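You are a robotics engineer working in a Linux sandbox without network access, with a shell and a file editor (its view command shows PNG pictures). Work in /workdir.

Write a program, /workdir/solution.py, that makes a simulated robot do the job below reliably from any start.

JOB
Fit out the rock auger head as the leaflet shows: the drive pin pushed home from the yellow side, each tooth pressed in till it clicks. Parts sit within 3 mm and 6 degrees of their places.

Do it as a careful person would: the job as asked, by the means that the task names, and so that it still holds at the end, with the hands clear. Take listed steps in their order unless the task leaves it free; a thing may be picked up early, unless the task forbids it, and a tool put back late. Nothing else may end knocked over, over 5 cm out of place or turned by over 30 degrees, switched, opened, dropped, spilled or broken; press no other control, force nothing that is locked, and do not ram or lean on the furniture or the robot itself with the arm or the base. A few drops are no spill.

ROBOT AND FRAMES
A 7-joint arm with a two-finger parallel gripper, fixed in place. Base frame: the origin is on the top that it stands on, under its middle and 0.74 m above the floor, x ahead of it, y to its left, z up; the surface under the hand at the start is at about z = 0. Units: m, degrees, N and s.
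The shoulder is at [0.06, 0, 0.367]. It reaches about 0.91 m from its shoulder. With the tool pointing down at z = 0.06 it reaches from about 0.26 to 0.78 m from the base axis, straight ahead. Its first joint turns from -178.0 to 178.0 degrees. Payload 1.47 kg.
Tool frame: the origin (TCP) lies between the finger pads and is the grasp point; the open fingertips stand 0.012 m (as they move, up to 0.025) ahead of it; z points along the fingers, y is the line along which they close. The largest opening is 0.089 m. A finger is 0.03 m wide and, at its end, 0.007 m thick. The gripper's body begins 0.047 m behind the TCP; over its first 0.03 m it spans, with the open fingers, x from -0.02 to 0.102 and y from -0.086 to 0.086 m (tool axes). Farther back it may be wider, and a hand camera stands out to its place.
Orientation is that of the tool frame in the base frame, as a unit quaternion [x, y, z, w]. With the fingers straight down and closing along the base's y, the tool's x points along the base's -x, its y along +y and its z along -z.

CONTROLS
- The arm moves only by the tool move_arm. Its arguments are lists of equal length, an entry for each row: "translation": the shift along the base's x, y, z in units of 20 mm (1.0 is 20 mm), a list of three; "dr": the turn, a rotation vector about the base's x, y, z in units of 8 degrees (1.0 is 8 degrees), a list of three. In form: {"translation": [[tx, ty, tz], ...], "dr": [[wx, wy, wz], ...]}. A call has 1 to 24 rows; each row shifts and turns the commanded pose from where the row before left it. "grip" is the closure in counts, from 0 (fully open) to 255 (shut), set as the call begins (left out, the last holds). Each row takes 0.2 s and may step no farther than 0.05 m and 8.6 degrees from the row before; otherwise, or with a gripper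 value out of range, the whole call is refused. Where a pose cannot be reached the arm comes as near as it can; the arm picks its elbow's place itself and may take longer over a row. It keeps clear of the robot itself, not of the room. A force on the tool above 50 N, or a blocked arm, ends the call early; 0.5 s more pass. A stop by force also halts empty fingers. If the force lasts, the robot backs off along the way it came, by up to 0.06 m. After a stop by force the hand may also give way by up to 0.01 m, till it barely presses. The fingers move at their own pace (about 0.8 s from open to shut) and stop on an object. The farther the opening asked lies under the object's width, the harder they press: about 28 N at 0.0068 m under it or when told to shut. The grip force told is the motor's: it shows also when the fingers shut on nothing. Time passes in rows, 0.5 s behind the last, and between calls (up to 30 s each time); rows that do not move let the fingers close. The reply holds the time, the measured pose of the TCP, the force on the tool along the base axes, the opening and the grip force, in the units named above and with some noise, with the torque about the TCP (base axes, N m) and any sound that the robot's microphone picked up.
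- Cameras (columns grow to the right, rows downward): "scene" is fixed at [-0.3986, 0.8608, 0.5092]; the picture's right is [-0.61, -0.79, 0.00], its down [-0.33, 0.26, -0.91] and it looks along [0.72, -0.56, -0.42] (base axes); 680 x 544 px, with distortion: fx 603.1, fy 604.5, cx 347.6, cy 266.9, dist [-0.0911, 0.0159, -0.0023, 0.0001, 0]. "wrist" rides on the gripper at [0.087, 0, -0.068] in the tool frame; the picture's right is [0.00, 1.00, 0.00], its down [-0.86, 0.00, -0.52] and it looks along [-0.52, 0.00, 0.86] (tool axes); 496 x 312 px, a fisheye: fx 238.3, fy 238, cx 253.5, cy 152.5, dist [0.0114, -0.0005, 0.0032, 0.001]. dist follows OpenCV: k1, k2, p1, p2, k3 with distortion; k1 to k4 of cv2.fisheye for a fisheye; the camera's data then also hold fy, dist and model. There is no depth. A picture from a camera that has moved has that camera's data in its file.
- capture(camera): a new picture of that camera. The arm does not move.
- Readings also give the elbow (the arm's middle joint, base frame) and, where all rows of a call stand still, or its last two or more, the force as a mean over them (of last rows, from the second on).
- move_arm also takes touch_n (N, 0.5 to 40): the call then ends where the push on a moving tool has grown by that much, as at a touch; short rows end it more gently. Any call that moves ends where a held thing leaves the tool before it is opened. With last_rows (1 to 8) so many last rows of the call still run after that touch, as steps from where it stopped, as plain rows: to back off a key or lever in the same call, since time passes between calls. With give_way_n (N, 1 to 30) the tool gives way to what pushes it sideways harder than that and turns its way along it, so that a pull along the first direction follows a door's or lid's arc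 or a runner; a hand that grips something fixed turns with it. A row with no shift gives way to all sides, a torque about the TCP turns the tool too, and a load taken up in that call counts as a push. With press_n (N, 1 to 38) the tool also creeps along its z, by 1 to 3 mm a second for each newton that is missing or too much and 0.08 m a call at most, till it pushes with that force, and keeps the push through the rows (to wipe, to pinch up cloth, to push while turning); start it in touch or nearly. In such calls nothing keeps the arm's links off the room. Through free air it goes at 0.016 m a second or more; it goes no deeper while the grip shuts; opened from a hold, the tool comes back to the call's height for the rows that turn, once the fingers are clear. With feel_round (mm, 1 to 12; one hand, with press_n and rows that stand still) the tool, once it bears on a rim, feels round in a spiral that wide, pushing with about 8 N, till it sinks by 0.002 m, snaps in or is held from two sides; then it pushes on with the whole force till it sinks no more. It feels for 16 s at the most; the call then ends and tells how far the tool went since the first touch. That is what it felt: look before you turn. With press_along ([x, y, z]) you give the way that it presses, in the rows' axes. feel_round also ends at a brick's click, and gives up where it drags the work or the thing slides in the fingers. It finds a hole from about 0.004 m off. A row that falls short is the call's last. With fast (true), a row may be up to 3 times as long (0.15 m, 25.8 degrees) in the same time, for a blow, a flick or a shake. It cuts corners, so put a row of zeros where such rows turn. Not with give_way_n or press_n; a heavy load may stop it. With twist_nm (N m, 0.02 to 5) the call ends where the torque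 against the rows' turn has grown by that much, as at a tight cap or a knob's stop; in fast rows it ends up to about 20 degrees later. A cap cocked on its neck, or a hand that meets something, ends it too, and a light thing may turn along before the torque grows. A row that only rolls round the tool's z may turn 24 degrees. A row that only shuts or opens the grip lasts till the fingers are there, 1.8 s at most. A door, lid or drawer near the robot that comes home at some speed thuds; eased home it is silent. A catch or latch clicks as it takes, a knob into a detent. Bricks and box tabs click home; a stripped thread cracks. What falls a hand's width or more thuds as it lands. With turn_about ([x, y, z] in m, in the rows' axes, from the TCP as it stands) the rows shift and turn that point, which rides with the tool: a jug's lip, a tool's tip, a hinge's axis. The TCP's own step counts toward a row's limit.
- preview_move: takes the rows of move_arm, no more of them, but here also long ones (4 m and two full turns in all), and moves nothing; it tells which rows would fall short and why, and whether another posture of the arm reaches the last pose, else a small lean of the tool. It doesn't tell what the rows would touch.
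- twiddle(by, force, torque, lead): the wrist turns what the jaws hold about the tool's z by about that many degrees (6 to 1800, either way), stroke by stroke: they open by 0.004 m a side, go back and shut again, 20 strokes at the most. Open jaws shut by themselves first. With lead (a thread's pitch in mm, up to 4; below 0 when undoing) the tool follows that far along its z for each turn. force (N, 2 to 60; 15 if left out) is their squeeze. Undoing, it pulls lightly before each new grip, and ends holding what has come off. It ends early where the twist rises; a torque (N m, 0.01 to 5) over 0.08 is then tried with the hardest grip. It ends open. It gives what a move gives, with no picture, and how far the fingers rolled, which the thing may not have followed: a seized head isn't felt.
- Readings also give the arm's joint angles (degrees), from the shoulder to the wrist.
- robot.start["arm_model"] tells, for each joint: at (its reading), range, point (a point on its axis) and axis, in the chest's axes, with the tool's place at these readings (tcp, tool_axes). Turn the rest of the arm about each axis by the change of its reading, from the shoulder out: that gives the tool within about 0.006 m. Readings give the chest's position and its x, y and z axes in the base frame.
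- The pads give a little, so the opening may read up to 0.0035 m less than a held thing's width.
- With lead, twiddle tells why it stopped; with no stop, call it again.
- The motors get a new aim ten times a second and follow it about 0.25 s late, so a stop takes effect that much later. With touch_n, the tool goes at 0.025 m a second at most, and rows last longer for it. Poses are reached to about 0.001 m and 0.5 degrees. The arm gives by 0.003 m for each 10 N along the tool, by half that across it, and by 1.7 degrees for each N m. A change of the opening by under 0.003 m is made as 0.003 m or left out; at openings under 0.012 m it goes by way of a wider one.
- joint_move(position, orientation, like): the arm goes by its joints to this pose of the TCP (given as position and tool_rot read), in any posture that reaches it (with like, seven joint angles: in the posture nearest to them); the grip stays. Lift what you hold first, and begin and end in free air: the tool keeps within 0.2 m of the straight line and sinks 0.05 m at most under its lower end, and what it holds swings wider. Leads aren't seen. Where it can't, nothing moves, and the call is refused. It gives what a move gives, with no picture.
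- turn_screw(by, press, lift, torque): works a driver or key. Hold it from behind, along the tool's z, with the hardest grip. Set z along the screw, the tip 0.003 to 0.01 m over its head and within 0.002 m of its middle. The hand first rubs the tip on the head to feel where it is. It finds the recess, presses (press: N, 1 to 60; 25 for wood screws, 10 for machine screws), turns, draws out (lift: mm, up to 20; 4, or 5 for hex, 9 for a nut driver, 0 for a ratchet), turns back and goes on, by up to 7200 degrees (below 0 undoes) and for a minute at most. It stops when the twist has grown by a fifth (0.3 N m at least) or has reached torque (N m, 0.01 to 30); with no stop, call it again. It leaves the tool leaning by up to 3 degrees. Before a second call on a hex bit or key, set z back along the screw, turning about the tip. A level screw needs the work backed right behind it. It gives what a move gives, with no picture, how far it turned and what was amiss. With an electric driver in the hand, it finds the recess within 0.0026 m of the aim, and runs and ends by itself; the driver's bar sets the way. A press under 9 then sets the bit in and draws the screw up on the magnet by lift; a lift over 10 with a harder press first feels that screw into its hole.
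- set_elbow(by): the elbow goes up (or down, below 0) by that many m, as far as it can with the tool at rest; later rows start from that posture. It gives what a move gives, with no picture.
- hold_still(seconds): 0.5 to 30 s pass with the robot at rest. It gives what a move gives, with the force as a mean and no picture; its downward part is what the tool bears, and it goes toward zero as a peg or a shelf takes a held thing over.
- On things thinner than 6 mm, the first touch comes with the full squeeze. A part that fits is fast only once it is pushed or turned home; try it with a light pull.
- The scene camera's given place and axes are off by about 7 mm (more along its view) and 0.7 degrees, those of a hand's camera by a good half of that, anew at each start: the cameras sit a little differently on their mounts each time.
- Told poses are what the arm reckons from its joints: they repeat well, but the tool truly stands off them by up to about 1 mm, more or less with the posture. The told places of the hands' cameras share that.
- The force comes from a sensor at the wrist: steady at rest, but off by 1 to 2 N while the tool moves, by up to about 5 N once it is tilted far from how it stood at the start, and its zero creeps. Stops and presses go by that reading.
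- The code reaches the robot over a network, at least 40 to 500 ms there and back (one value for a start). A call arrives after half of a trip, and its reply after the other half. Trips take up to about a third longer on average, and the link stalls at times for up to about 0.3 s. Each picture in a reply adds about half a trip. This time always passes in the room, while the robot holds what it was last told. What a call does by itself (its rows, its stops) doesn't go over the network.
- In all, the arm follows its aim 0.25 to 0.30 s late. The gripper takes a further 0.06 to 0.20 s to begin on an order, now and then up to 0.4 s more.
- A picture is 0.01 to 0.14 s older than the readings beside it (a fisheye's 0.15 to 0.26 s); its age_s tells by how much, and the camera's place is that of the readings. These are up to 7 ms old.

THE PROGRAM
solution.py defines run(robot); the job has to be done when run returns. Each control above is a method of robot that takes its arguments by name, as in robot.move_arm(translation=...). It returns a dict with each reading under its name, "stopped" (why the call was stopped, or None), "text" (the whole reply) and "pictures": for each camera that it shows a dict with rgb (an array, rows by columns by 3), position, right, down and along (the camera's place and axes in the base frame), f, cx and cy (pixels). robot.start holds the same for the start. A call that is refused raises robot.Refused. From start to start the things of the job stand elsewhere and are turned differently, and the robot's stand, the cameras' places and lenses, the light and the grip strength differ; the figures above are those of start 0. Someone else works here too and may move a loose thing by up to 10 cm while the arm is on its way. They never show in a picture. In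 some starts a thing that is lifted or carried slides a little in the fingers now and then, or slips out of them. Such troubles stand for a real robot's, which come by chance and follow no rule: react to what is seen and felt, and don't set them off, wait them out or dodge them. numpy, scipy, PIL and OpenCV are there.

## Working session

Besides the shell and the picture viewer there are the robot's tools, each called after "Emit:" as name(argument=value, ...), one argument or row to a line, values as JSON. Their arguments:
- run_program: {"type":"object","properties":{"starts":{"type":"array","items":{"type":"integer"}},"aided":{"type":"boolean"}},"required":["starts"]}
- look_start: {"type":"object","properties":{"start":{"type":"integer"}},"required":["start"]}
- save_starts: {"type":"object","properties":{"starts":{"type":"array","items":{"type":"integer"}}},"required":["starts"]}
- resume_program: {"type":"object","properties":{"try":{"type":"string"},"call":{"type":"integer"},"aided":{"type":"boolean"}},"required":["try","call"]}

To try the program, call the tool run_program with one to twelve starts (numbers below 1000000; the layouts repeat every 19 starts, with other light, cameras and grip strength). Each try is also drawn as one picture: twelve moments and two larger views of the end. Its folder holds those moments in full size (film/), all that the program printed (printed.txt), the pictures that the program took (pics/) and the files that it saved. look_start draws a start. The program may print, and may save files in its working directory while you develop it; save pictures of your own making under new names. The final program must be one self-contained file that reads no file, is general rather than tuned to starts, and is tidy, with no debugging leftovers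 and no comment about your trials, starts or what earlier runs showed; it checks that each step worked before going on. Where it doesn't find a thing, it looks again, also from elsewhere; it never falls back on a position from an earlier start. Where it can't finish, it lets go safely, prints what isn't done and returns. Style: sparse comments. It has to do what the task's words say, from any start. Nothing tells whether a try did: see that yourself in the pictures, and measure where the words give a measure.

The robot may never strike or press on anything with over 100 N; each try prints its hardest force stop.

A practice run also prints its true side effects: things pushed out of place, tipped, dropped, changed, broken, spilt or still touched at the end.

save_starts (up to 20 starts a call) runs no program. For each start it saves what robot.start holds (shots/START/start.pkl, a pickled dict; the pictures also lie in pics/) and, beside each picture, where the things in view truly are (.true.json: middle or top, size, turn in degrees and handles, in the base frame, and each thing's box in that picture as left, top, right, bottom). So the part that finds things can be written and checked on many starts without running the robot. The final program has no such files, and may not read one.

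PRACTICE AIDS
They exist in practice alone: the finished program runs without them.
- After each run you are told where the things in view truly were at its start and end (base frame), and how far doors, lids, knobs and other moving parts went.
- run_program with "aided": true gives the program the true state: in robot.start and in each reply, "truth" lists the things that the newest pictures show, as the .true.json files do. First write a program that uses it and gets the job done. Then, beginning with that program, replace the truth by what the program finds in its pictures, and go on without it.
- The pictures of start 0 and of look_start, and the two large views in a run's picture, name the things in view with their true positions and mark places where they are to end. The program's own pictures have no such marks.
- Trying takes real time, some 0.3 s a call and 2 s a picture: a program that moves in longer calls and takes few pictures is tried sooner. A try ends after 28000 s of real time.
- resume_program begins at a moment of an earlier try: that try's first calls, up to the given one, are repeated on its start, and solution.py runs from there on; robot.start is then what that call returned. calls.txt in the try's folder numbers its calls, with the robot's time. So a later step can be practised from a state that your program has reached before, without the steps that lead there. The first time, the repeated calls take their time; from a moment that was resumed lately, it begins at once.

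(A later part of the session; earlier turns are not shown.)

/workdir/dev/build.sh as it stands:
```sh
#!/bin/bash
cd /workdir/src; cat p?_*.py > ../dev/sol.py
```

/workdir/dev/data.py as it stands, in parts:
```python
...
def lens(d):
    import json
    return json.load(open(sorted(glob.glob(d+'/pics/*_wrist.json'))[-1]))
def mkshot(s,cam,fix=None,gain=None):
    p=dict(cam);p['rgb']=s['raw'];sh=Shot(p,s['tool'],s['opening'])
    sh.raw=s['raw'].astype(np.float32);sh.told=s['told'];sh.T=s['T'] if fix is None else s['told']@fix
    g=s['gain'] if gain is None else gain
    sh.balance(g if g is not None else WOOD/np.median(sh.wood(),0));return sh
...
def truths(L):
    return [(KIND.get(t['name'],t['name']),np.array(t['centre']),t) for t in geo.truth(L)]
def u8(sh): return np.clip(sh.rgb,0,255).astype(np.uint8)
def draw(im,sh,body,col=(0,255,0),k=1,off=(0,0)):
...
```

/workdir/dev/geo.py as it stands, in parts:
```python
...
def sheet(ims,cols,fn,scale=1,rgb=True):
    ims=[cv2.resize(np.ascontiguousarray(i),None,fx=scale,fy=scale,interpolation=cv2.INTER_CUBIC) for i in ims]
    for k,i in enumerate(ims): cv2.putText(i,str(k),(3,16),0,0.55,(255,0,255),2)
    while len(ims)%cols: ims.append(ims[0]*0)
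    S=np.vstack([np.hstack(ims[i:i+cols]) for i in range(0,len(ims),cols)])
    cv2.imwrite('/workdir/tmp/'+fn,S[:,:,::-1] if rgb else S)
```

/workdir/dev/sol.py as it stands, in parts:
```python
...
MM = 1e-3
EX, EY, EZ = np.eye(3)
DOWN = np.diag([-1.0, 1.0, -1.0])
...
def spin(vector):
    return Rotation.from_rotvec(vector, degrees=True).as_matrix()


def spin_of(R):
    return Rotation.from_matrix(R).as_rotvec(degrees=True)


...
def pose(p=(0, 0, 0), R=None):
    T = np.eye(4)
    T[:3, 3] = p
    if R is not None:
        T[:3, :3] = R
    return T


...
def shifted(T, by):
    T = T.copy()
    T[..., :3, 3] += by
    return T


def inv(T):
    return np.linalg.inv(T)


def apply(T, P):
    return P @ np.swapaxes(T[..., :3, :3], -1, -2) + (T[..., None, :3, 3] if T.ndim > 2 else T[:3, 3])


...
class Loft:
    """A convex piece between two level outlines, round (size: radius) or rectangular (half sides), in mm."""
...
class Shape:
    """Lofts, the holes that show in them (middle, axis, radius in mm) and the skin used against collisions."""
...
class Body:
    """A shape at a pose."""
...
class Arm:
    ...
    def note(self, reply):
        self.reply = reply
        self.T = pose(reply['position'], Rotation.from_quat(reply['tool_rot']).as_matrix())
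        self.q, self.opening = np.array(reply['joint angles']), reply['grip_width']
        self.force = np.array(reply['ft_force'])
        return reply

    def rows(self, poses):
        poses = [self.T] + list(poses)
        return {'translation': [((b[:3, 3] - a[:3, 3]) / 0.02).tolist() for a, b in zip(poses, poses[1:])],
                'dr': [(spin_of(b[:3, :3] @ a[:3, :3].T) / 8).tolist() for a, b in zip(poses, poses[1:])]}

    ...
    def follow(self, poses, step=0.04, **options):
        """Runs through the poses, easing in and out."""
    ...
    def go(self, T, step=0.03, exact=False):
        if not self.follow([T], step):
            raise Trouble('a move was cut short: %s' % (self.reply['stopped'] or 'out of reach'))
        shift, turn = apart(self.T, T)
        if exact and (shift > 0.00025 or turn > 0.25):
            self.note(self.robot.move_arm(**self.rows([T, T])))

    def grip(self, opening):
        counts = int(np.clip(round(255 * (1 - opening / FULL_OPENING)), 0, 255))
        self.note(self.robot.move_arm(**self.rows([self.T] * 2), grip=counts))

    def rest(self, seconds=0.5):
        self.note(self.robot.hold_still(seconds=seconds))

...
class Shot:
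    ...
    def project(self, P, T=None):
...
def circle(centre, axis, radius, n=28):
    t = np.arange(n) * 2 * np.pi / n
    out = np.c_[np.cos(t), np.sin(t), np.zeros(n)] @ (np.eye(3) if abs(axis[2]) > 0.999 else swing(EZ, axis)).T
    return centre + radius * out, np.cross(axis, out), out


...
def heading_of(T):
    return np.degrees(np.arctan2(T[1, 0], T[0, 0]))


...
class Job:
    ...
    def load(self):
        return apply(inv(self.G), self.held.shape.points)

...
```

```bash
cd /workdir; ls runs/009_start15 runs/009_start15/film; ls runs/009_start15/pics | head -5; grep -v -E "^(position|tool_rot|joint angles|elbow|joints allow|chest|gripper_force|grip_width)" runs/009_start15/log.txt | sed -n 1,125p | grep -v "fit sleeve\|fit tooth" | cut -c1-200; cat dev/data.py dev/t_dbg.py dev/geo.py
```

```text
runs/009_start15:
calls.txt
film
film.png
log.pkl
log.txt
pics
printed.txt
solution.py

runs/009_start15/film:
00_0s.png
01_23s.png
02_52s.png
03_72s.png
04_96s.png
05_125s.png
06_167s.png
07_220s.png
08_279s.png
09_336s.png
10_419s.png
11_506s.png
000_scene.json
000_scene.png
000_wrist.json
000_wrist.png
004_wrist.json
   6.0 shot 0
  10.6 shot 1
  18.2 shot 2
  23.4 shot 3
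  29.0 shot 4
  34.4 shot 5
  39.9 shot 6
  39.9 found ['collar', 'pilot', 'pin', 'sleeve', 'sleeve', 'sleeve', 'sleeve', 'tooth', 'tooth', 'tooth', 'tooth']
  39.9 == collar 0.0 1.835079379545713e-16 0.00011459665254114654 0.0
  58.4 shot 7
  58.4    fit collar [0.57 0.05 0.  ] [0.   0.   0.01] 0.74 45
  68.0 shot 8
  68.0    fit collar [ 0.52 -0.39  0.  ] [0. 0. 0.] 0.64 39
  74.7 shot 9
  74.7    fit collar [-0.16 -0.5   0.41] [ 0.04  0.17 -0.  ] 0.64 36
  74.7 width 0.0557 28.1 [-0.1  0.4 -1. ]
  79.6 width 0.0557 [-0.3  0.3 -0.9] [ -4.3  20.6  24.8 118.9 -12.3  42.8 -56.7]
  79.6 shot 10
  79.6    fit collar [-0.38  0.11 -0.26] [-0.03  0.16  0.  ] 0.50 28
  79.6    fit head [ 0.06 -0.21  0.15] [0. 0. 0.] 0.92 206
  85.1 mouth pos [ 0.31  0.27 53.91] rot [ 0.01 -0.12 -0.15] F [ 0.    0.22 -0.7 ] w 55.7
  93.5 in False pos [ 0.69 -0.43  1.91] rot [-0.06  0.03  0.09] F [-0.25  0.77  0.8 ] w 55.7 stopped in row 9: the force on the tool changed by as much as was asked; the commanded pose now lies on the
  96.1 press pos [ 1.3  -1.03  1.61] rot [-0.06  0.03  0.09] F [-2.67  3.05 12.2 ] w 55.7 | time_s: 96.1
ft_force: [-3.9, -1.1, 12.2]
mean force: [-2.86, -0.48, 9.99]
torque: [-0.06, 0.12, 0.05]
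  96.1 shot 11
  96.1    fit collar [-0.31 -0.1   0.  ] [-0.03  0.57  0.  ] 0.61 23
  96.1 seen pos [ 1.03 -1.03  1.61] rot [ 0.12 -0.51  0.09] F [-2.67  3.05 12.2 ] w 55.7
  99.2 open pos [ 0.99 -0.94  1.61] rot [ 0.12 -0.51  0.09] F [0.06 0.8  0.5 ] w 65.3
 101.9 shot 12
 101.9    fit collar [-0.02 -1.01  0.5 ] [0.09 0.   0.  ] 0.49 23
 101.9 == pilot 0.37522146125884576 0.25664373508430566 15.000000000427665 -0.25881904510252074
 109.8 shot 13
 109.8    fit pilot [ 0.76 -0.35  0.  ] [0.   0.   1.05] 0.77 86
 109.8    fit pin [-1.69  2.83  0.  ] [-0.   -0.   -1.47] 0.87 66
 119.1 shot 14
 119.1    fit pilot [0.33 0.42 0.  ] [ 0.    0.   -3.05] 0.65 64
 124.7 shot 15
 124.7    fit pilot [-0.13  0.33 -0.53] [ 0.14  0.96 -0.22] 0.74 54
 124.7 width 0.0381 27.5 [-0.1  0.5 -5. ]
 131.3 width 0.0381 [ 0.1  0.3 -4.5] [ 21.7  27.    0.7 100.7  -6.7  66.4 -18.9]
 131.3 shot 16
 131.3    fit pilot [-0.34  0.64  0.04] [ 0.09  0.21 -0.24] 0.78 60
 131.3    fit head [ 0.01 -0.62  0.12] [0. 0. 0.] 0.92 184
 136.9 mouth pos [-0.58  0.4  44.56] rot [0.22 0.06 0.44] F [ 0.21 -0.07 -4.6 ] w 38.1
 139.2 in False pos [ 0.02 -1.31 38.62] rot [-0.08 -0.07  0.42] F [ 0.64 -2.05 -3.6 ] w 38.1 stopped in row 6: the force on the tool changed by as much as was asked; the commanded pose now lies on the
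 141.8 press pos [ 1.12 -2.29 36.76] rot [ 0.2  -0.29  0.28] F [3.54 0.43 7.9 ] w 38.1 | time_s: 141.8
ft_force: [-2.8, 2.2, 7.9]
mean force: [-2.07, 2.48, 5.89]
torque: [-0.05, 0.29, -0.16]
 159.0 feel pos [-0.76 -0.32 39.07] rot [-1.32 -0.11  2.4 ] F [ 1.07 -9.97  2.6 ] w 38.1 | time_s: 159.0
ft_force: [6.3, 7.8, 2.6]
mean force: [-0.58, 1.9, 3.83]
torque: [0.39, -0.29, -0.12]
the tool went since the first touch: [-0.0013, -0.0031, 0.0025]
 159.0 shot 17
 159.0    fit pilot [-0.23 -0.02  0.05] [ 0.18  0.65 -0.36] 0.82 64
 159.0 seen pos [-0.51 -0.55 39.1 ] rot [-1.95 -0.43  2.7 ] F [ 1.07 -9.97  2.6 ] w 38.1
 162.1 open pos [-0.52 -0.61 38.98] rot [-2.11 -0.49  2.64] F [ 0.64 -0.49  0.6 ] w 47.7
 164.7 shot 18
 164.7    fit pilot [ 0.43 -1.06  5.05] [-0.74 -0.16 -0.43] 0.96 108
 164.7 == pin 0.2161119957573138 0.03625199045395568 78.00000000002436 0.9781476007338056
 172.4 shot 19
 172.4    fit pin [ 1.07 -1.91  0.  ] [-0.    0.    0.58] 0.91 68
 182.2 shot 20
 182.2    fit pin [ 0.36 -0.44 -0.  ] [-0.   -0.   -0.34] 0.90 61
 188.0 shot 21
 188.0    fit pin [-0.38  0.91 -0.21] [-0.06  1.66 -0.27] 0.85 46
 188.0 width 0.016 27.9 [ 0.1  0.4 -0.3]
 191.8 width 0.016 [-0.2  0.6 -0.1] [ 19.1  18.2  14.5 128.5 -29.3  35.  -77.8]
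 191.8 shot 22
 191.8    fit pin [0.06 0.22 0.01] [-0.01 -1.   -0.08] 0.75 42
 191.8    fit head [-0.26 -0.12  0.09] [0. 0. 0.] 0.95 146
 197.5 mouth pos [ 0.47 -0.27 46.04] rot [-0.36 -0.34 -0.22] F [ 0.3  -0.49  0.64] w 16.0
 199.8 in False pos [ 0.8  -0.99 42.13] rot [-0.5  -0.09 -0.18] F [ 0.3  -0.56  1.13] w 16.0 stopped in row 7: the force on the tool changed by as much as was asked; the commanded pose now lies on the
 202.4 press pos [ 2.52 -1.84 41.36] rot [-1.08 -1.17  0.58] F [-3.4   2.85 29.41] w 16.0 | time_s: 202.4
ft_force: [-22.8, 18.8, 3.4]
mean force: [-18.15, 15.07, 2.9]
torque: [0.21, 0.41, -0.28]
 219.6 feel pos [ 1.54 -1.09 41.31] rot [-0.27 -0.74  0.94] F [ 2.7  -0.28  7.64] w 16.0 | time_s: 219.6
ft_force: [-5.2, 5.6, -2.7]
mean force: [-5.94, 6.61, -0.31]
torque: [0.15, 0.27, -0.05]
the tool went since the first touch: [0.0002, 0.0003, 0.0005]
 219.6 shot 23
 219.6    fit pin [-0.34  0.01 -0.45] [ 0.   -0.74 -0.1 ] 0.68 39
 219.6 seen pos [ 0.62 -1.17 41.07] rot [-0.37  0.    0.95] F [ 2.7  -0.28  7.64] w 16.0
 222.3 open pos [ 0.22 -1.02 41.07] rot [-0.37  0.    0.95] F [-0.2  -0.57  0.42] w 25.3
 224.9 shot 24
 224.9    fit pin [-0.04  0.   -0.2 ] [ 0.   -0.02 -0.  ] 0.16 5
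 224.9 == sleeve 0.0 0.12184696791468319 0.00011459665254114654 0.0
 236.4 shot 25
 245.8 shot 26
 251.6 shot 27
 251.6 width 0.0339 27.4 [ 0.1  0.6 -1. ]
 259.8 width 0.0339 [ 0.1  0.4 -0.5] [ 20.6  36.5  13.1  91.9 -34.1  61.3 -81.5]
 259.8 shot 28
 259.8    fit head [ 0.32 -0.36 -0.68] [0. 0. 0.] 0.94 185
 265.5 mouth pos [-0.06 -0.33 31.84] rot [ 0.2 -0.2 -0.1] F [ 0.56 -0.58 -0.44] w 33.9
 267.8 in False pos [ 0.49 -0.19 26.08] rot [ 0.2 -0.2 -0.1] F [ 0.51 -0.21 -0.42] w 33.9 stopped in row 6: the force on the tool changed by as much as was asked; the commanded pose now lies on the ro
 270.4 press pos [ 0.91 -0.13  1.05] rot [ 0.09 -0.23 -0.12] F [2.13 1.25 2.76] w 33.9 | time_s: 270.4
ft_force: [-2.8, 1.2, 2.1]
import sys,pickle,glob,numpy as np,cv2
sys.path.insert(0,'/workdir/dev')
import geo
from sol import *
np.set_printoptions(precision=2,suppress=True,linewidth=200)
def rundir(L,pre=('006','007','008')):
    return [d for p in pre for d in glob.glob(f'/workdir/runs/{p}_start{L}')][0]
def lens(d):
    import json
    return json.load(open(sorted(glob.glob(d+'/pics/*_wrist.json'))[-1]))
def mkshot(s,cam,fix=None,gain=None):
    p=dict(cam);p['rgb']=s['raw'];sh=Shot(p,s['tool'],s['opening'])
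    sh.raw=s['raw'].astype(np.float32);sh.told=s['told'];sh.T=s['T'] if fix is None else s['told']@fix
    g=s['gain'] if gain is None else gain
    sh.balance(g if g is not None else WOOD/np.median(sh.wood(),0));return sh
def survey(L):
    d=rundir(L);log=pickle.load(open(d+'/log.pkl','rb'));cam=lens(d)
    g=log['shots'][-1]['gain']
    return [mkshot(s,cam,log['fix'],g) for s in log['shots']],Body('head',log['head'])
KIND={'wear sleeve':'sleeve','wear collar':'collar','pilot point':'pilot','drive pin':'pin','bullet tooth':'tooth','leaflet':'leaflet'}
def truths(L):
    return [(KIND.get(t['name'],t['name']),np.array(t['centre']),t) for t in geo.truth(L)]
def u8(sh): return np.clip(sh.rgb,0,255).astype(np.uint8)
def draw(im,sh,body,col=(0,255,0),k=1,off=(0,0)):
    for p in body.shape.lofts:
        lo,hi=p.rings
        segs=[(r[i-1],r[i]) for r in (lo,hi) for i in range(len(lo))]+([] if p.round else list(zip(lo,hi)))
        for a,b in segs:
            uv=(sh.project(apply(body.T,np.linspace(a,b,2 if p.round else 8)))-off+.5)*k-.5
            cv2.polylines(im,[(uv*16).astype(np.int32)],False,col,1,cv2.LINE_AA,shift=4)
    return im
from data import *
F=pickle.load(open('fix.pkl','rb'))
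def crop(s,b,half=24,k=5,col=(0,255,0),im=None):
    uv=s.project(b.middle).round().astype(int);off=uv-half
    big=cv2.copyMakeBorder(u8(s) if im is None else im,300,300,300,300,0)
    if np.abs(uv-s.centre).max()>400: return np.zeros((2*half*k,)*2+(3,),np.uint8)
    c=cv2.resize(big[off[1]+300:off[1]+300+2*half,off[0]+300:off[0]+300+2*half],None,fx=k,fy=k,interpolation=cv2.INTER_CUBIC)
    return draw(c,s,b,col,k,off) if col else c
if __name__=='__main__':
  ims=[]
  for L,kind in ((3,'pin'),(15,'tooth')):
    sh,h=survey(L);others=[h,Body('leaflet',F[L][0]),Body('block',F[L][1])]
    c=[recognise(kind,s,sh,others+FIXED) for s in spots(kind,sh,others,h.T[:3,3],0.55)]
    c=sorted([p for p in c if p],key=lambda p:-p.score)
    for p in (c[0],c[2]):
        print(p.middle,p.seen,p.score);ims+=[crop(s,p,k=4) for s in sh]
  geo.sheet(ims,7,'a.png')
import numpy as np, cv2, json, pickle, glob, os
from scipy.spatial.transform import Rotation as Rot
def unit(v):
    v=np.asarray(v,float); return v/np.linalg.norm(v,axis=-1,keepdims=True)
class Cam:
    def __init__(s,p):
        s.pos=np.array(p['position'],float)
        R=np.array([p['right'],p['down'],p['along']],float).T
        u,_,vt=np.linalg.svd(R); s.R=u@vt
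        s.f=np.array([p['f'],p.get('fy',p['f'])]); s.c=np.array([p['cx'],p['cy']])
        s.k=np.array(p.get('dist',[0]*5),float); s.fish=p.get('model')=='fisheye'
        s.rgb=p.get('rgb')
    def proj(s,P):
        Q=(np.asarray(P,float)-s.pos)@s.R
        k=s.k
        if s.fish:
            r=np.hypot(Q[...,0],Q[...,1])+1e-12; t=np.arctan2(r,Q[...,2]); t2=t*t
            d=t*(1+t2*(k[0]+t2*(k[1]+t2*(k[2]+t2*k[3]))))
            return Q[...,:2]*(d/r)[...,None]*s.f+s.c
        x=Q[...,0]/Q[...,2];y=Q[...,1]/Q[...,2];r2=x*x+y*y
        g=1+r2*(k[0]+r2*(k[1]+r2*k[4]))
        return np.stack([x*g+2*k[2]*x*y+k[3]*(r2+2*x*x),y*g+k[2]*(r2+2*y*y)+2*k[3]*x*y],-1)*s.f+s.c
    def ray(s,uv):
        m=(np.asarray(uv,float)-s.c)/s.f;k=s.k
        if s.fish:
            d=np.hypot(m[...,0],m[...,1])+1e-12;t=d.copy()
            for _ in range(6):
                t2=t*t;t=d/(1+t2*(k[0]+t2*(k[1]+t2*(k[2]+t2*k[3]))))
            Q=np.concatenate([m*(np.sin(t)/d)[...,None],np.cos(t)[...,None]],-1)
        else:
            x,y=m[...,0].copy(),m[...,1].copy()
            for _ in range(8):
                r2=x*x+y*y;g=1+r2*(k[0]+r2*(k[1]+r2*k[4]))
                x,y=(m[...,0]-2*k[2]*x*y-k[3]*(r2+2*x*x))/g,(m[...,1]-k[2]*(r2+2*y*y)-2*k[3]*x*y)/g
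            Q=unit(np.stack([x,y,np.ones_like(x)],-1))
        return Q@s.R.T
    def at(s,uv,z):
        d=s.ray(uv);return s.pos+d*((z-s.pos[2])/d[...,2])[...,None]
def tri(cams,uvs):
    A=np.zeros((3,3));b=np.zeros(3)
    for c,uv in zip(cams,uvs):
        d=c.ray(uv);M=np.eye(3)-np.outer(d,d);A+=M;b+=M@c.pos
    return np.linalg.solve(A,b)
def start(s): return pickle.load(open(f'/workdir/shots/{s}/start.pkl','rb'))
def truth(s):
    T={}
    for c in('scene','wrist'):
        for t in json.load(open(f'/workdir/shots/{s}/pics/000_{c}.true.json'))['things']:
            T[(t['name'],tuple(t['centre']))]=t
    return list(T.values())
def load(run,cam='wrist'):
    out=[]
    for f in sorted(glob.glob(f'/workdir/runs/{run}*/pics/*_{cam}.json')):
        p=json.load(open(f));p['rgb']=cv2.imread(f[:-5]+'.png')[:,:,::-1].copy();p['name']=os.path.basename(f)[:-5];out.append(p)
    return out
def sheet(ims,cols,fn,scale=1,rgb=True):
    ims=[cv2.resize(np.ascontiguousarray(i),None,fx=scale,fy=scale,interpolation=cv2.INTER_CUBIC) for i in ims]
    for k,i in enumerate(ims): cv2.putText(i,str(k),(3,16),0,0.55,(255,0,255),2)
    while len(ims)%cols: ims.append(ims[0]*0)
    S=np.vstack([np.hstack(ims[i:i+cols]) for i in range(0,len(ims),cols)])
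    cv2.imwrite('/workdir/tmp/'+fn,S[:,:,::-1] if rgb else S)
```

```bash
cd /workdir/dev; cat > view.py <<'E'
from data import *
def runlog(d):
    d=glob.glob('/workdir/runs/'+d)[0];log=pickle.load(open(d+'/log.pkl','rb'));cam=lens(d)
    return log,[mkshot(s,cam,None,log['shots'][-1]['gain']) for s in log['shots']]
def zoom(s,P,half=40,k=5,bodies=()):
    uv=s.project(np.asarray(P)).round().astype(int);off=uv-half
    big=cv2.copyMakeBorder(u8(s),400,400,400,400,0)
    c=cv2.resize(big[off[1]+400:off[1]+400+2*half,off[0]+400:off[0]+400+2*half],None,fx=k,fy=k,interpolation=cv2.INTER_CUBIC)
    for b in bodies: draw(c,s,b,(0,255,0),k,off)
    return c
E
python3 -c "
from view import *
log,S=runlog('009_start15')
geo.sheet([u8(S[i]) for i in (10,12,16,17,18,22,23,24,28)],3,'a.png',1.2)
"
```

```text
(no output)
```

View /workdir/tmp/a.png

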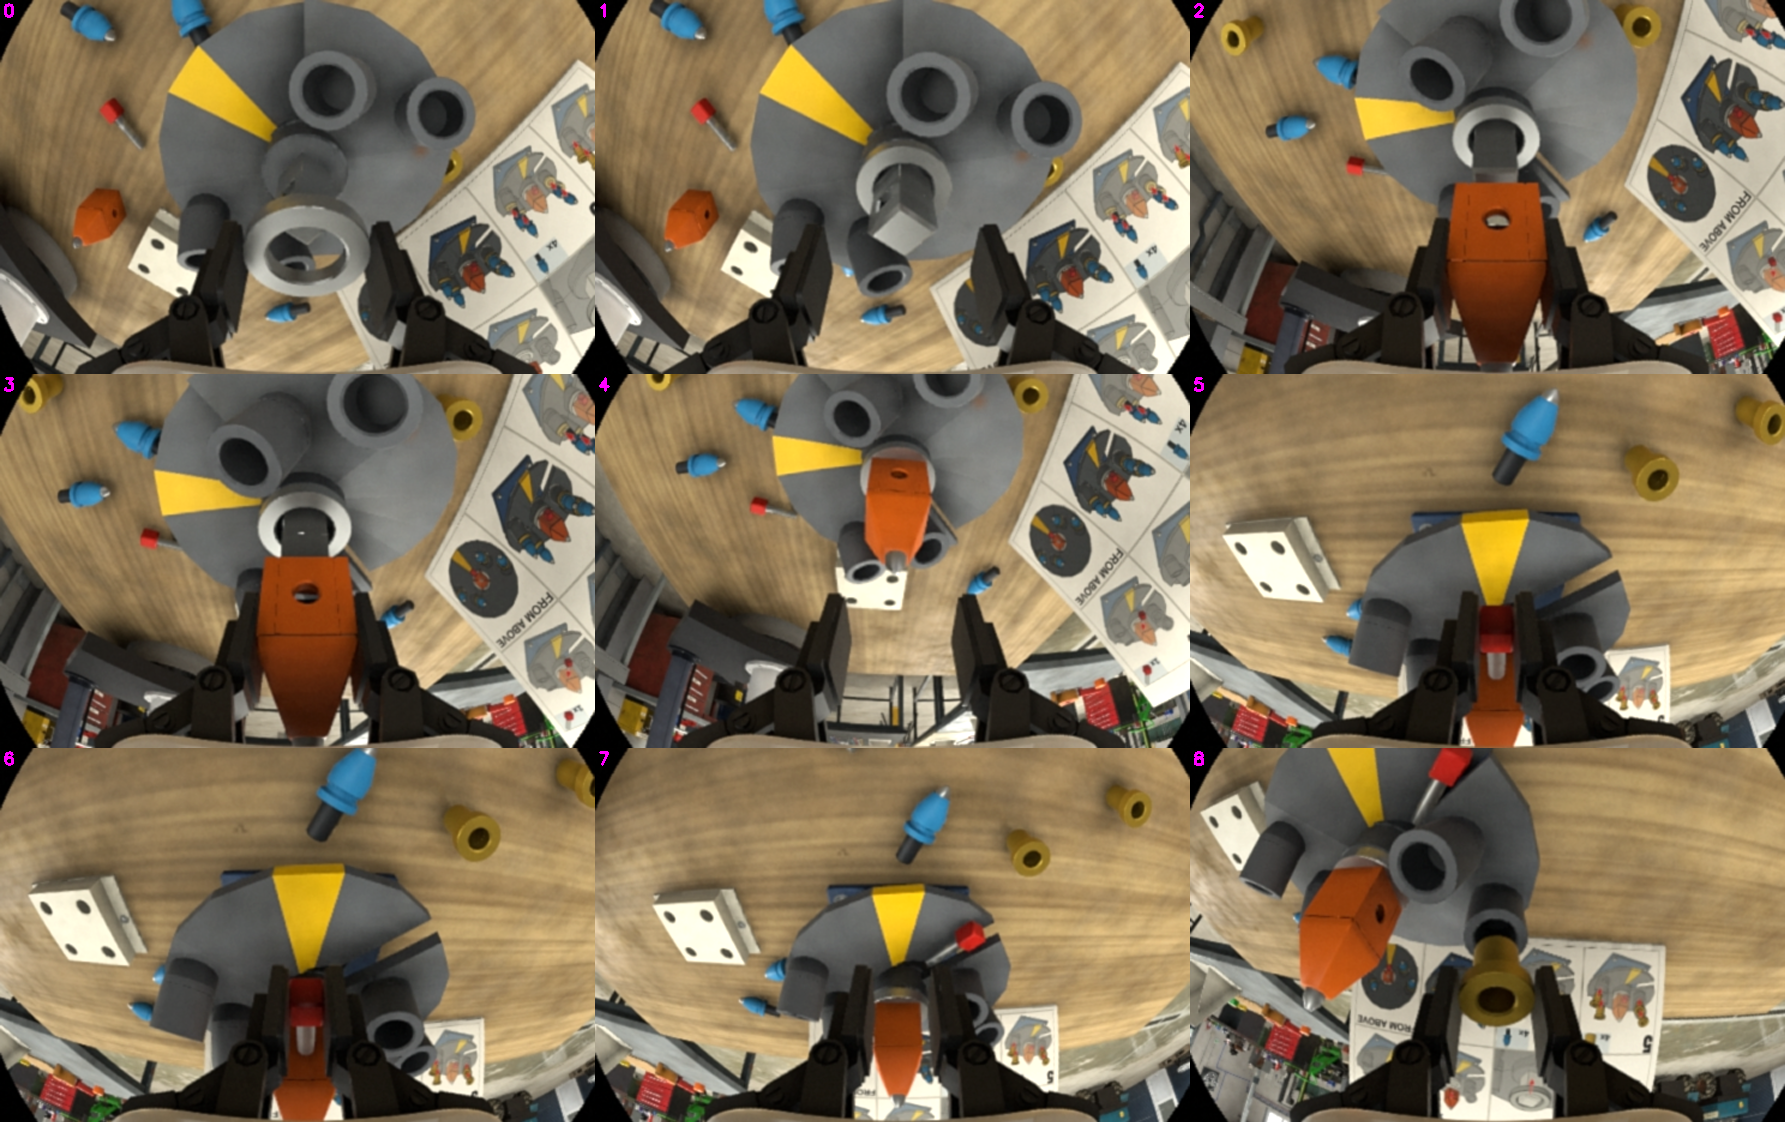

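```bash
cd /workdir/dev; python3 -c "
from view import *
log,S=runlog('009_start15')
ims=[]
for i in (7,13,14,15,16):
    d=log['shots'][i]
    if d['held'] and d['held'][0]=='pilot': T=d['tool']@inv(d['held'][1])
    else: T=[T for k,T in d['bodies'] if k=='pilot'][0]
    print(i,heading_of(T),T[:3,3]*1e3)
    b=Body('pilot',T)
    for j in ([i] if i!=7 else range(8)):
        s=S[j];c=zoom(s,b.middle,50,3,[b]);off=s.project(b.middle).round()-50
        for cc,a,r in b.shape.holes:
            uv=(s.project(apply(T,circle(cc,a,r)[0]))-off+.5)*3-.5
            cv2.polylines(c,[(uv*16).astype(np.int32)],True,(0,255,255),1,cv2.LINE_AA,shift=4)
        ims.append(c)
print(heading_of(log['head']))
geo.sheet(ims,6,'a.png')
for t in truths(15):
    if t[0]=='pilot': print(t[2])
"
```

```text
7 80.34617985304865 [286.67 104.52   0.  ]
13 80.34617985304865 [286.67 104.52   0.  ]
14 81.39419489864697 [287.42 104.17   0.  ]
15 78.35442526236312 [297.35 103.78  79.78]
16 131.8255338900735 [538.06 170.55 154.92]
134.96274587060495
{'name': 'pilot point', 'centre': [0.286, 0.104, 0.043], 'size': [0.038, 0.038, 0.086], 'yaw': 81.0, 'tilt': 0, 'foot_top_z': [0.0, 0.086], 'box': [86, 122, 117, 154]}
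```

View /workdir/tmp/a.png

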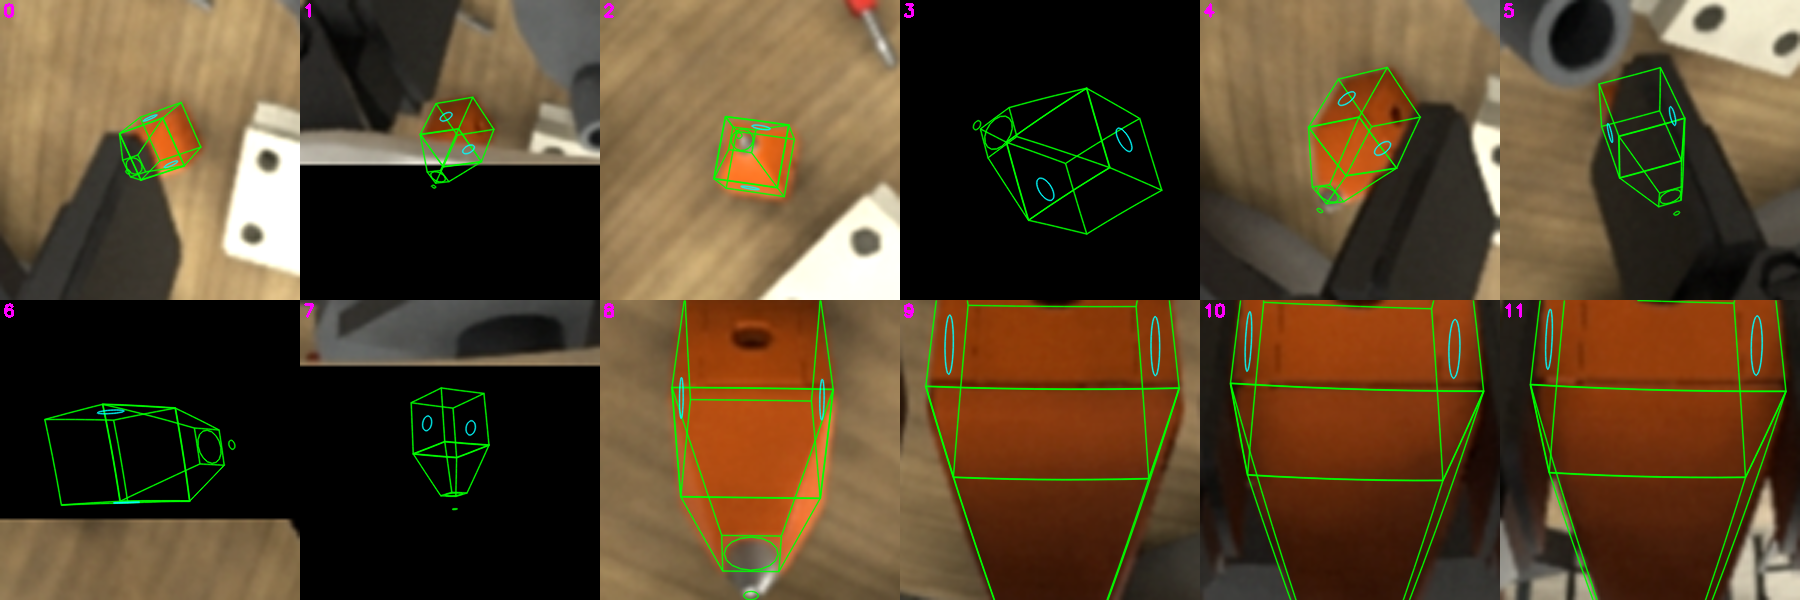

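```bash
cd /workdir/dev; cat > run_x2.py <<'E'
def run(robot):
    job=Job(robot);arm=job.arm
    T0=pose([0.5,0.1,0.36],DOWN);arm.go(T0)
    rng=np.random.default_rng(0)
    def e(T): return '%s %s'%((arm.T[:3,3]-T[:3,3])*1e3,spin_of(arm.T[:3,:3]@T[:3,:3].T))
    log('first',e(T0))
    for k in range(4):
        arm.note(robot.move_arm(**arm.rows([T0,T0])));log('corr',e(T0))
    for k in range(3):
        arm.rest();log('rest',e(T0))
    for k in range(3):
        arm.note(robot.move_arm(**arm.rows([arm.T]*2)));log('zero',e(T0))
    for d in (0.2,0.2,0.2,0.2,-0.2,-0.2,-0.2,0.5,0.5,-0.5,-0.5,1,1,-1,-1):
        A=arm.T;arm.note(robot.move_arm(**arm.rows([shifted(A,[d*MM,0,0])]*2)));log('dx',d,e(A))
    for d in (0.2,0.2,0.2,0.5,0.5,-0.5,-0.5,1,1,-1,-1):
        A=arm.T;arm.note(robot.move_arm(**arm.rows([shifted(A,[0,d*MM,0])]*2)));log('dy',d,e(A))
    for d in (-3,-3,-3,-3,-3,-3,3,3,3):
        A=arm.T;arm.note(robot.move_arm(**arm.rows([shifted(A,[0,0,d*MM])]*2)));log('dz',d,e(A))
    for d in (-10,-10,-10,10,10):
        A=arm.T;arm.follow([shifted(A,[0,0,d*MM])],step=0.002,touch_n=5);log('touch dz',d,e(A))
E
./build.sh; cat sol.py hook.py run_x2.py > ../solution.py
python3 -c "
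from view import *
log,S=runlog('009_start15')
H=log['head']
ims=[]
sh=Shape([Loft('grey',0,92,28),Loft('steel',92,102,28),Loft('grey',92,142,(12,12))])
for i in (12,11,3,4,5,6):
    s=S[i];b=Body('x',H,sh);P=apply(H,np.array([0,0,.12]))
    for bs in ([],[b]):
        c=zoom(s,P,60,3,bs);off=s.project(P).round()-60
        if bs:
          for x in (-12,12):
            uv=(s.project(apply(H,circle(np.array([x,0,124])*MM,EX,.005)[0]))-off+.5)*3-.5
            cv2.polylines(c,[(uv*16).astype(np.int32)],True,(0,255,255),1,cv2.LINE_AA,shift=4)
        ims.append(c)
geo.sheet(ims,4,'a.png')
"
```

```text
(no output)
```

View /workdir/tmp/a.png

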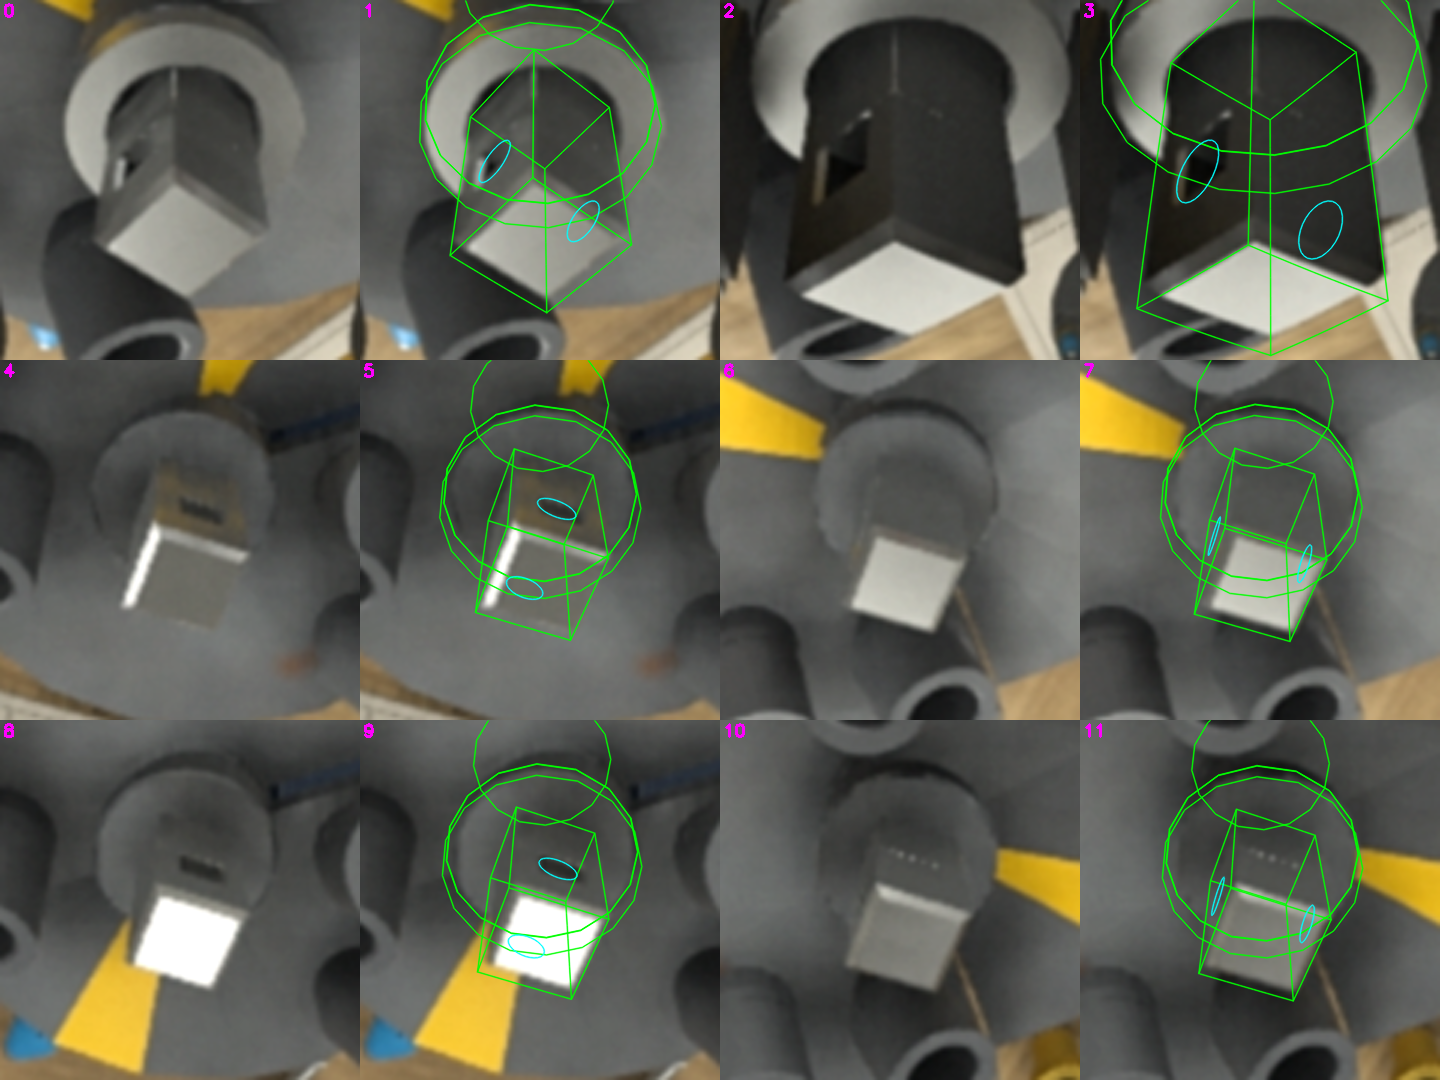

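Emit:
run_program(
  starts=[15],
)

```text
start 15: the program ran to its end; ended at 83 s after 51 calls; force stops 0; side effects: none; picture: runs/010_start15/film.png
truly, at the start (base frame, m): wear sleeve middle [0.552, 0.444, 0.019], turned 42.0 degrees; wear sleeve middle [0.429, 0.4, 0.019], turned 140.0 degrees; wear sleeve middle [0.665, 0.137, 0.019], turned 72.0 degrees; wear sleeve middle [0.529, 0.334, 0.019], turned 128.0 degrees; wear collar middle [0.679, 0.319, 0.005], turned 116.0 degrees; pilot point middle [0.286, 0.104, 0.043], turned 81.0 degrees; drive pin middle [0.355, 0.198, 0.007], turned -155.0 degrees; bullet tooth middle [0.487, -0.097, 0.014], turned -71.0 degrees; bullet tooth middle [0.469, 0.028, 0.014], turned -21.0 degrees; bullet tooth middle [0.347, 0.31, 0.014], turned 44.0 degrees; bullet tooth middle [0.455, 0.282, 0.014], turned 26.0 degrees
truly, at the end (base frame, m): wear sleeve middle [0.552, 0.444, 0.019], turned 42.0 degrees; wear sleeve middle [0.429, 0.4, 0.019], turned 140.0 degrees; wear sleeve middle [0.665, 0.137, 0.019], turned 72.0 degrees; wear sleeve middle [0.529, 0.334, 0.019], turned 128.0 degrees; wear collar middle [0.679, 0.319, 0.005], turned 116.0 degrees; pilot point middle [0.286, 0.104, 0.043], turned 81.0 degrees; drive pin middle [0.355, 0.198, 0.007], turned -155.0 degrees; bullet tooth middle [0.487, -0.097, 0.014], turned -71.0 degrees; bullet tooth middle [0.469, 0.028, 0.014], turned -21.0 degrees; bullet tooth middle [0.347, 0.31, 0.014], turned 44.0 degrees; bullet tooth middle [0.455, 0.282, 0.014], turned 26.0 degrees; leaflet middle [0.773, 0.031, 0.133], turned -135.0 degrees
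```

```bash
cd /workdir; cut -c8- runs/010_start15/log.txt
```

```text
first [-0.7 -0.7  0.2] [0.11 0.   0.  ]
corr [ 0.3  0.2 -0.2] [0.11 0.   0.  ]
corr [ 0.3  0.2 -0.2] [0.11 0.   0.  ]
corr [-0.9 -0.6 -0.1] [0.11 0.   0.  ]
corr [ 0.4  0.1 -0.3] [-0.34  0.23  0.  ]
rest [ 0.4  0.1 -0.3] [-0.34  0.23  0.  ]
rest [ 0.4  0.1 -0.3] [-0.34  0.23  0.  ]
rest [ 0.4  0.1 -0.3] [-0.34  0.23  0.  ]
zero [ 0.4  0.1 -0.3] [-0.34  0.23  0.  ]
zero [ 0.4  0.1 -0.3] [-0.34  0.23  0.  ]
zero [ 0.4  0.1 -0.3] [-0.34  0.23  0.  ]
dx 0.2 [0. 0. 0.] [0. 0. 0.]
dx 0.2 [0. 0. 0.] [0. 0. 0.]
dx 0.2 [0. 0. 0.] [0. 0. 0.]
dx 0.2 [ 1.1 -0.1  0.4] [0. 0. 0.]
dx -0.2 [0.  0.  0.1] [0. 0. 0.]
dx -0.2 [0. 0. 0.] [0. 0. 0.]
dx -0.2 [-1.   0.4 -0.3] [0. 0. 0.]
dx 0.5 [ 1.2 -0.3  0.2] [0. 0. 0.]
dx 0.5 [-0.1  0.  -0.1] [0. 0. 0.]
dx -0.5 [0. 0. 0.] [0. 0. 0.]
dx -0.5 [-1.   0.2 -0.1] [0. 0. 0.]
dx 1 [ 1.3 -0.4  0.1] [0. 0. 0.]
dx 1 [ 0.2 -0.2  0. ] [0. 0. 0.]
dx -1 [-0.7  0.3 -0.3] [0. 0. 0.]
dx -1 [-0.9  0.4  0.1] [0.   0.   0.11]
dy 0.2 [ 0.  -0.1  0. ] [-0.   -0.   -0.11]
dy 0.2 [0. 0. 0.] [0. 0. 0.]
dy 0.2 [0. 0. 0.] [0. 0. 0.]
dy 0.5 [ 0.5  1.2 -0.1] [0. 0. 0.]
dy 0.5 [-0.1 -0.2  0. ] [0. 0. 0.]
dy -0.5 [0.1 0.1 0. ] [0. 0. 0.]
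dy -0.5 [ 0.  -0.1  0. ] [0. 0. 0.]
dy 1 [0.  0.1 0. ] [0. 0. 0.]
dy 1 [-0.5  1.5  0.2] [0.   0.   0.11]
dy -1 [ 0.4 -1.3  0.2] [-0.   -0.   -0.11]
dy -1 [-0.5 -0.9 -0.1] [0. 0. 0.]
dz -3 [ 0.3  0.  -3. ] [0. 0. 0.]
dz -3 [ 0.1  0.  -2.6] [0. 0. 0.]
dz -3 [-0.3  0.2 -3. ] [0. 0. 0.]
dz -3 [ 0.3 -0.1 -3.2] [0. 0. 0.]
dz -3 [-0.1  0.1 -3. ] [0. 0. 0.]
dz -3 [-0.1 -0.2 -2.8] [0. 0. 0.]
dz 3 [0.1 0.1 2.3] [0. 0. 0.]
dz 3 [ 0.  -0.2  3.9] [ 0.   -0.11  0.  ]
dz 3 [-0.2  0.2  3. ] [-0.    0.11 -0.  ]
touch dz -10 [-0.2  0.  -9.9] [0. 0. 0.]
touch dz -10 [  0.4   0.3 -11. ] [0. 0. 0.]
touch dz -10 [ 0.4 -0.2 -9.3] [0. 0. 0.]
touch dz 10 [-0.2  0.1  9.8] [0. 0. 0.]
touch dz 10 [-0.2 -0.3  9.4] [0. 0. 0.]
```

```bash
cd /workdir/dev; cat > run_x2.py <<'E'
def run(robot):
    job=Job(robot);arm=job.arm
    arm.grip(0)
    T0=pose([0.3,0.44,0.05],spin(EY*40)@DOWN);arm.go(shifted(T0,0.1*EZ));arm.go(T0)
    def e(n): log(n,(arm.T[:3,3]-T0[:3,3])*1e3,spin_of(arm.T[:3,:3]@T0[:3,:3].T),arm.force,arm.reply.get('mean force'),(arm.reply['stopped'] or '')[:60])
    def mv(rows,**k): arm.note(robot.move_arm(translation=[[v/20 for v in r] for r in rows],dr=[[0,0,0]]*len(rows),**k))
    Z=[[0,0,0]]
    mv([[0,0,-2]]*24,touch_n=4);e('touch');T0=arm.T;print(list(arm.reply))
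    arm.rest();e('rest')
    mv([[0,0,-1]]*5+Z);e('plain5');arm.rest();e('rest');mv(Z*2);e('zero');mv(Z*2);e('zero');mv([[0,0,-1]]+Z);e('plain1');mv([[0,0,1]]+Z);e('up1');mv([[0,0,5]]+Z);e('up5');mv([[0,0,3]]+Z);e('up3')
    mv([[0,0,-1]]*24,touch_n=20);e('touch20');arm.rest();e('rest');mv(Z*2);e('zero');mv([[0,0,3]]+Z);e('up3');mv([[0,0,5]]+Z);e('up5')
    mv([[0,0,-1]]*24,touch_n=4);e('touch')
    mv(Z*10,press_n=20,press_along=[0,0,-1]);e('press20');arm.rest();e('rest');mv(Z*2);e('zero');mv([[0,0,5]]+Z);e('up5');mv([[0,0,3]]+Z);e('up3')
    mv([[0,0,-1]]*24,touch_n=4);e('touch')
    mv(Z*12,press_n=30,press_along=[0,0,-1],give_way_n=3);e('press30 give');mv(Z*2);e('zero');mv([[0,0,8]]+Z);e('up8')
    mv([[0,0,-1]]*24,touch_n=30,give_way_n=3);e('touch30 give');mv(Z*2);e('zero');mv([[0,0,8]]+Z);e('up8')
E
./build.sh; cat sol.py hook.py run_x2.py > ../solution.py
```

```text
(no output)
```

Emit:
run_program(
  starts=[15],
)

```text
start 15: the program ran to its end; ended at 61 s after 31 calls; force stops 0; side effects: none; picture: runs/011_start15/film.png
truly, at the start (base frame, m): wear sleeve middle [0.552, 0.444, 0.019], turned 42.0 degrees; wear sleeve middle [0.429, 0.4, 0.019], turned 140.0 degrees; wear sleeve middle [0.665, 0.137, 0.019], turned 72.0 degrees; wear sleeve middle [0.529, 0.334, 0.019], turned 128.0 degrees; wear collar middle [0.679, 0.319, 0.005], turned 116.0 degrees; pilot point middle [0.286, 0.104, 0.043], turned 81.0 degrees; drive pin middle [0.355, 0.198, 0.007], turned -155.0 degrees; bullet tooth middle [0.487, -0.097, 0.014], turned -71.0 degrees; bullet tooth middle [0.469, 0.028, 0.014], turned -21.0 degrees; bullet tooth middle [0.347, 0.31, 0.014], turned 44.0 degrees; bullet tooth middle [0.455, 0.282, 0.014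], turned 26.0 degrees
truly, at the end (base frame, m): wear sleeve middle [0.552, 0.444, 0.019], turned 42.0 degrees; wear sleeve middle [0.429, 0.4, 0.019], turned 140.0 degrees; wear sleeve middle [0.665, 0.137, 0.019], turned 72.0 degrees; wear sleeve middle [0.529, 0.334, 0.019], turned 128.0 degrees; wear collar middle [0.679, 0.319, 0.005], turned 116.0 degrees; pilot point middle [0.286, 0.104, 0.043], turned 81.0 degrees; drive pin middle [0.355, 0.198, 0.007], turned -155.0 degrees; bullet tooth middle [0.487, -0.097, 0.014], turned -71.0 degrees; bullet tooth middle [0.347, 0.31, 0.014], turned 44.0 degrees; bullet tooth middle [0.455, 0.282, 0.014], turned 26.0 degrees
['stopped', 'text', 'time_s', 'position', 'tool_rot', 'ft_force', 'torque', 'grip_width', 'gripper_force', 'joint angles', 'elbow', "joints allow a turn about the tool's z of", 'chest position', 'chest axes', 'stopped in row 13', 'pictures']
```

```bash
cd /workdir; cat runs/011_start15/log.txt; head -c 600 runs/011_start15/printed.txt
```

```text
  11.4 touch [ -0.2  -0.1 -21.6] [ 0.07  0.35 -0.15] [ 0.4 -0.1  0.7] None stopped in row 13: the force on the tool changed by as much 
  12.9 rest [0. 0. 0.] [ 0.11 -0.11 -0.04] [ 0.5 -0.2  0.4] [0.43, -0.09, 0.42] 
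  15.0 plain5 [ 0.1  0.1 -0.1] [-0.04  0.15 -0.11] [-1.9 -5.  13.2] None 
  16.5 rest [ 0.1  0.1 -0.1] [-0.11  0.15  0.04] [-2.  -5.2 13.3] [-2.02, -5.12, 13.28] 
  17.9 zero [ 0.1  0.1 -0.1] [-0.11  0.15  0.04] [-2.  -5.1 13.2] [-2.01, -5.11, 13.29] 
  19.3 zero [ 0.1  0.1 -0.1] [-0.11  0.15  0.04] [-2.  -5.2 13.2] [-1.99, -5.07, 13.3] 
  20.6 plain1 [ 0.2  0.1 -0.1] [-0.11  0.25  0.04] [-2.6 -6.3 15.8] None 
  22.0 up1 [ 0.1  0.1 -0.1] [-0.11  0.15  0.04] [-2.2 -5.2 13.5] None 
  23.4 up5 [0.  0.1 0. ] [ 0.11 -0.   -0.04] [ 0.2 -0.2  0.8] None 
  24.8 up3 [0.1 0.1 3.2] [ 0.11 -0.11 -0.04] [ 0.4  0.  -0.1] None 
  28.1 touch20 [ 0.7 -0.1  0. ] [-0.04  0.25 -0.11] [ 0.5 -0.5  1.2] None stopped in row 11: the force on the tool changed by as much 
  29.6 rest [0.4 0.  0. ] [-0.11  0.25  0.04] [0.2 0.  0.5] [0.37, 0.19, 0.41] 
  30.9 zero [0.4 0.  0. ] [-0.11  0.25  0.04] [0.1 0.1 0.7] [0.13, 0.22, 0.53] 
  32.4 up3 [0.2 0.1 3. ] [-0.11  0.15  0.04] [0.1 0.1 0. ] None 
  33.8 up5 [0.2 0.3 7.7] [-0.11  0.25  0.04] [-0.1 -0.4  0. ] None 
  36.9 touch [ 0.3  0.  -0.1] [-0.11  0.25  0.04] [ 0.2 -0.1  0.8] None stopped in row 11: the force on the tool changed by as much 
  39.9 press20 [ 0.3  0.2 -0.1] [-0.43  0.15  0.16] [-3.3 -7.4 18.5] [-3.44, -7.45, 18.98] 
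  41.5 rest [ 0.3  0.2 -0.1] [-0.43  0.15  0.16] [-3.4 -7.1 18.3] [-3.34, -7.13, 18.36] 
  42.9 zero [ 0.3  0.2 -0.1] [-0.43  0.15  0.16] [-3.3 -7.1 18.5] [-3.32, -7.1, 18.39] 
  44.3 up5 [ 0.7 -0.2 -0.1] [-0.14  0.15  0.29] [-0.4 -2.7  6.1] None 
  45.7 up3 [-0.4  0.1  0.2] [-0.03  0.04  0.25] [0.6 0.1 0.5] None 
  47.5 touch [-0.4  0.   0.2] [-0.03  0.04  0.25] [ 0.  -0.3  0.8] None stopped in row 4: the force on the tool changed by as much a
  50.9 press30 give [-0.1  0.   0. ] [0.27 0.51 0.39] [-1.4 -1.3 28.4] [-2.14, -3.52, 26.78] 
  52.2 zero [-0.1  0.   0. ] [0.27 0.51 0.39] [-1.3 -1.2 28.4] [-1.24, -1.19, 28.26] 
  53.6 up8 [-0.3 -0.9  0.1] [0.   0.51 0.  ] [2.  4.4 9.7] None 
  57.5 touch30 give [ 1.2 -0.7  0. ] [-2.46  2.47 -0.07] [ 0.8 -1.5  3. ] None stopped in row 15: the force on the tool changed by as much 
  59.0 zero [ 1.1 -0.5  0. ] [-2.43  2.36  0.04] [ 0.4 -1.7  3.3] [0.45, -1.68, 3.35] 
  60.4 up8 [-0.1 -0.2  6.7] [-2.32  2.36 -0.  ] [0.  0.  0.2] None 
['stopped', 'text', 'time_s', 'position', 'tool_rot', 'ft_force', 'torque', 'grip_width', 'gripper_force', 'joint angles', 'elbow', "joints allow a turn about the tool's z of", 'chest position', 'chest axes', 'stopped in row 13', 'pictures']
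```

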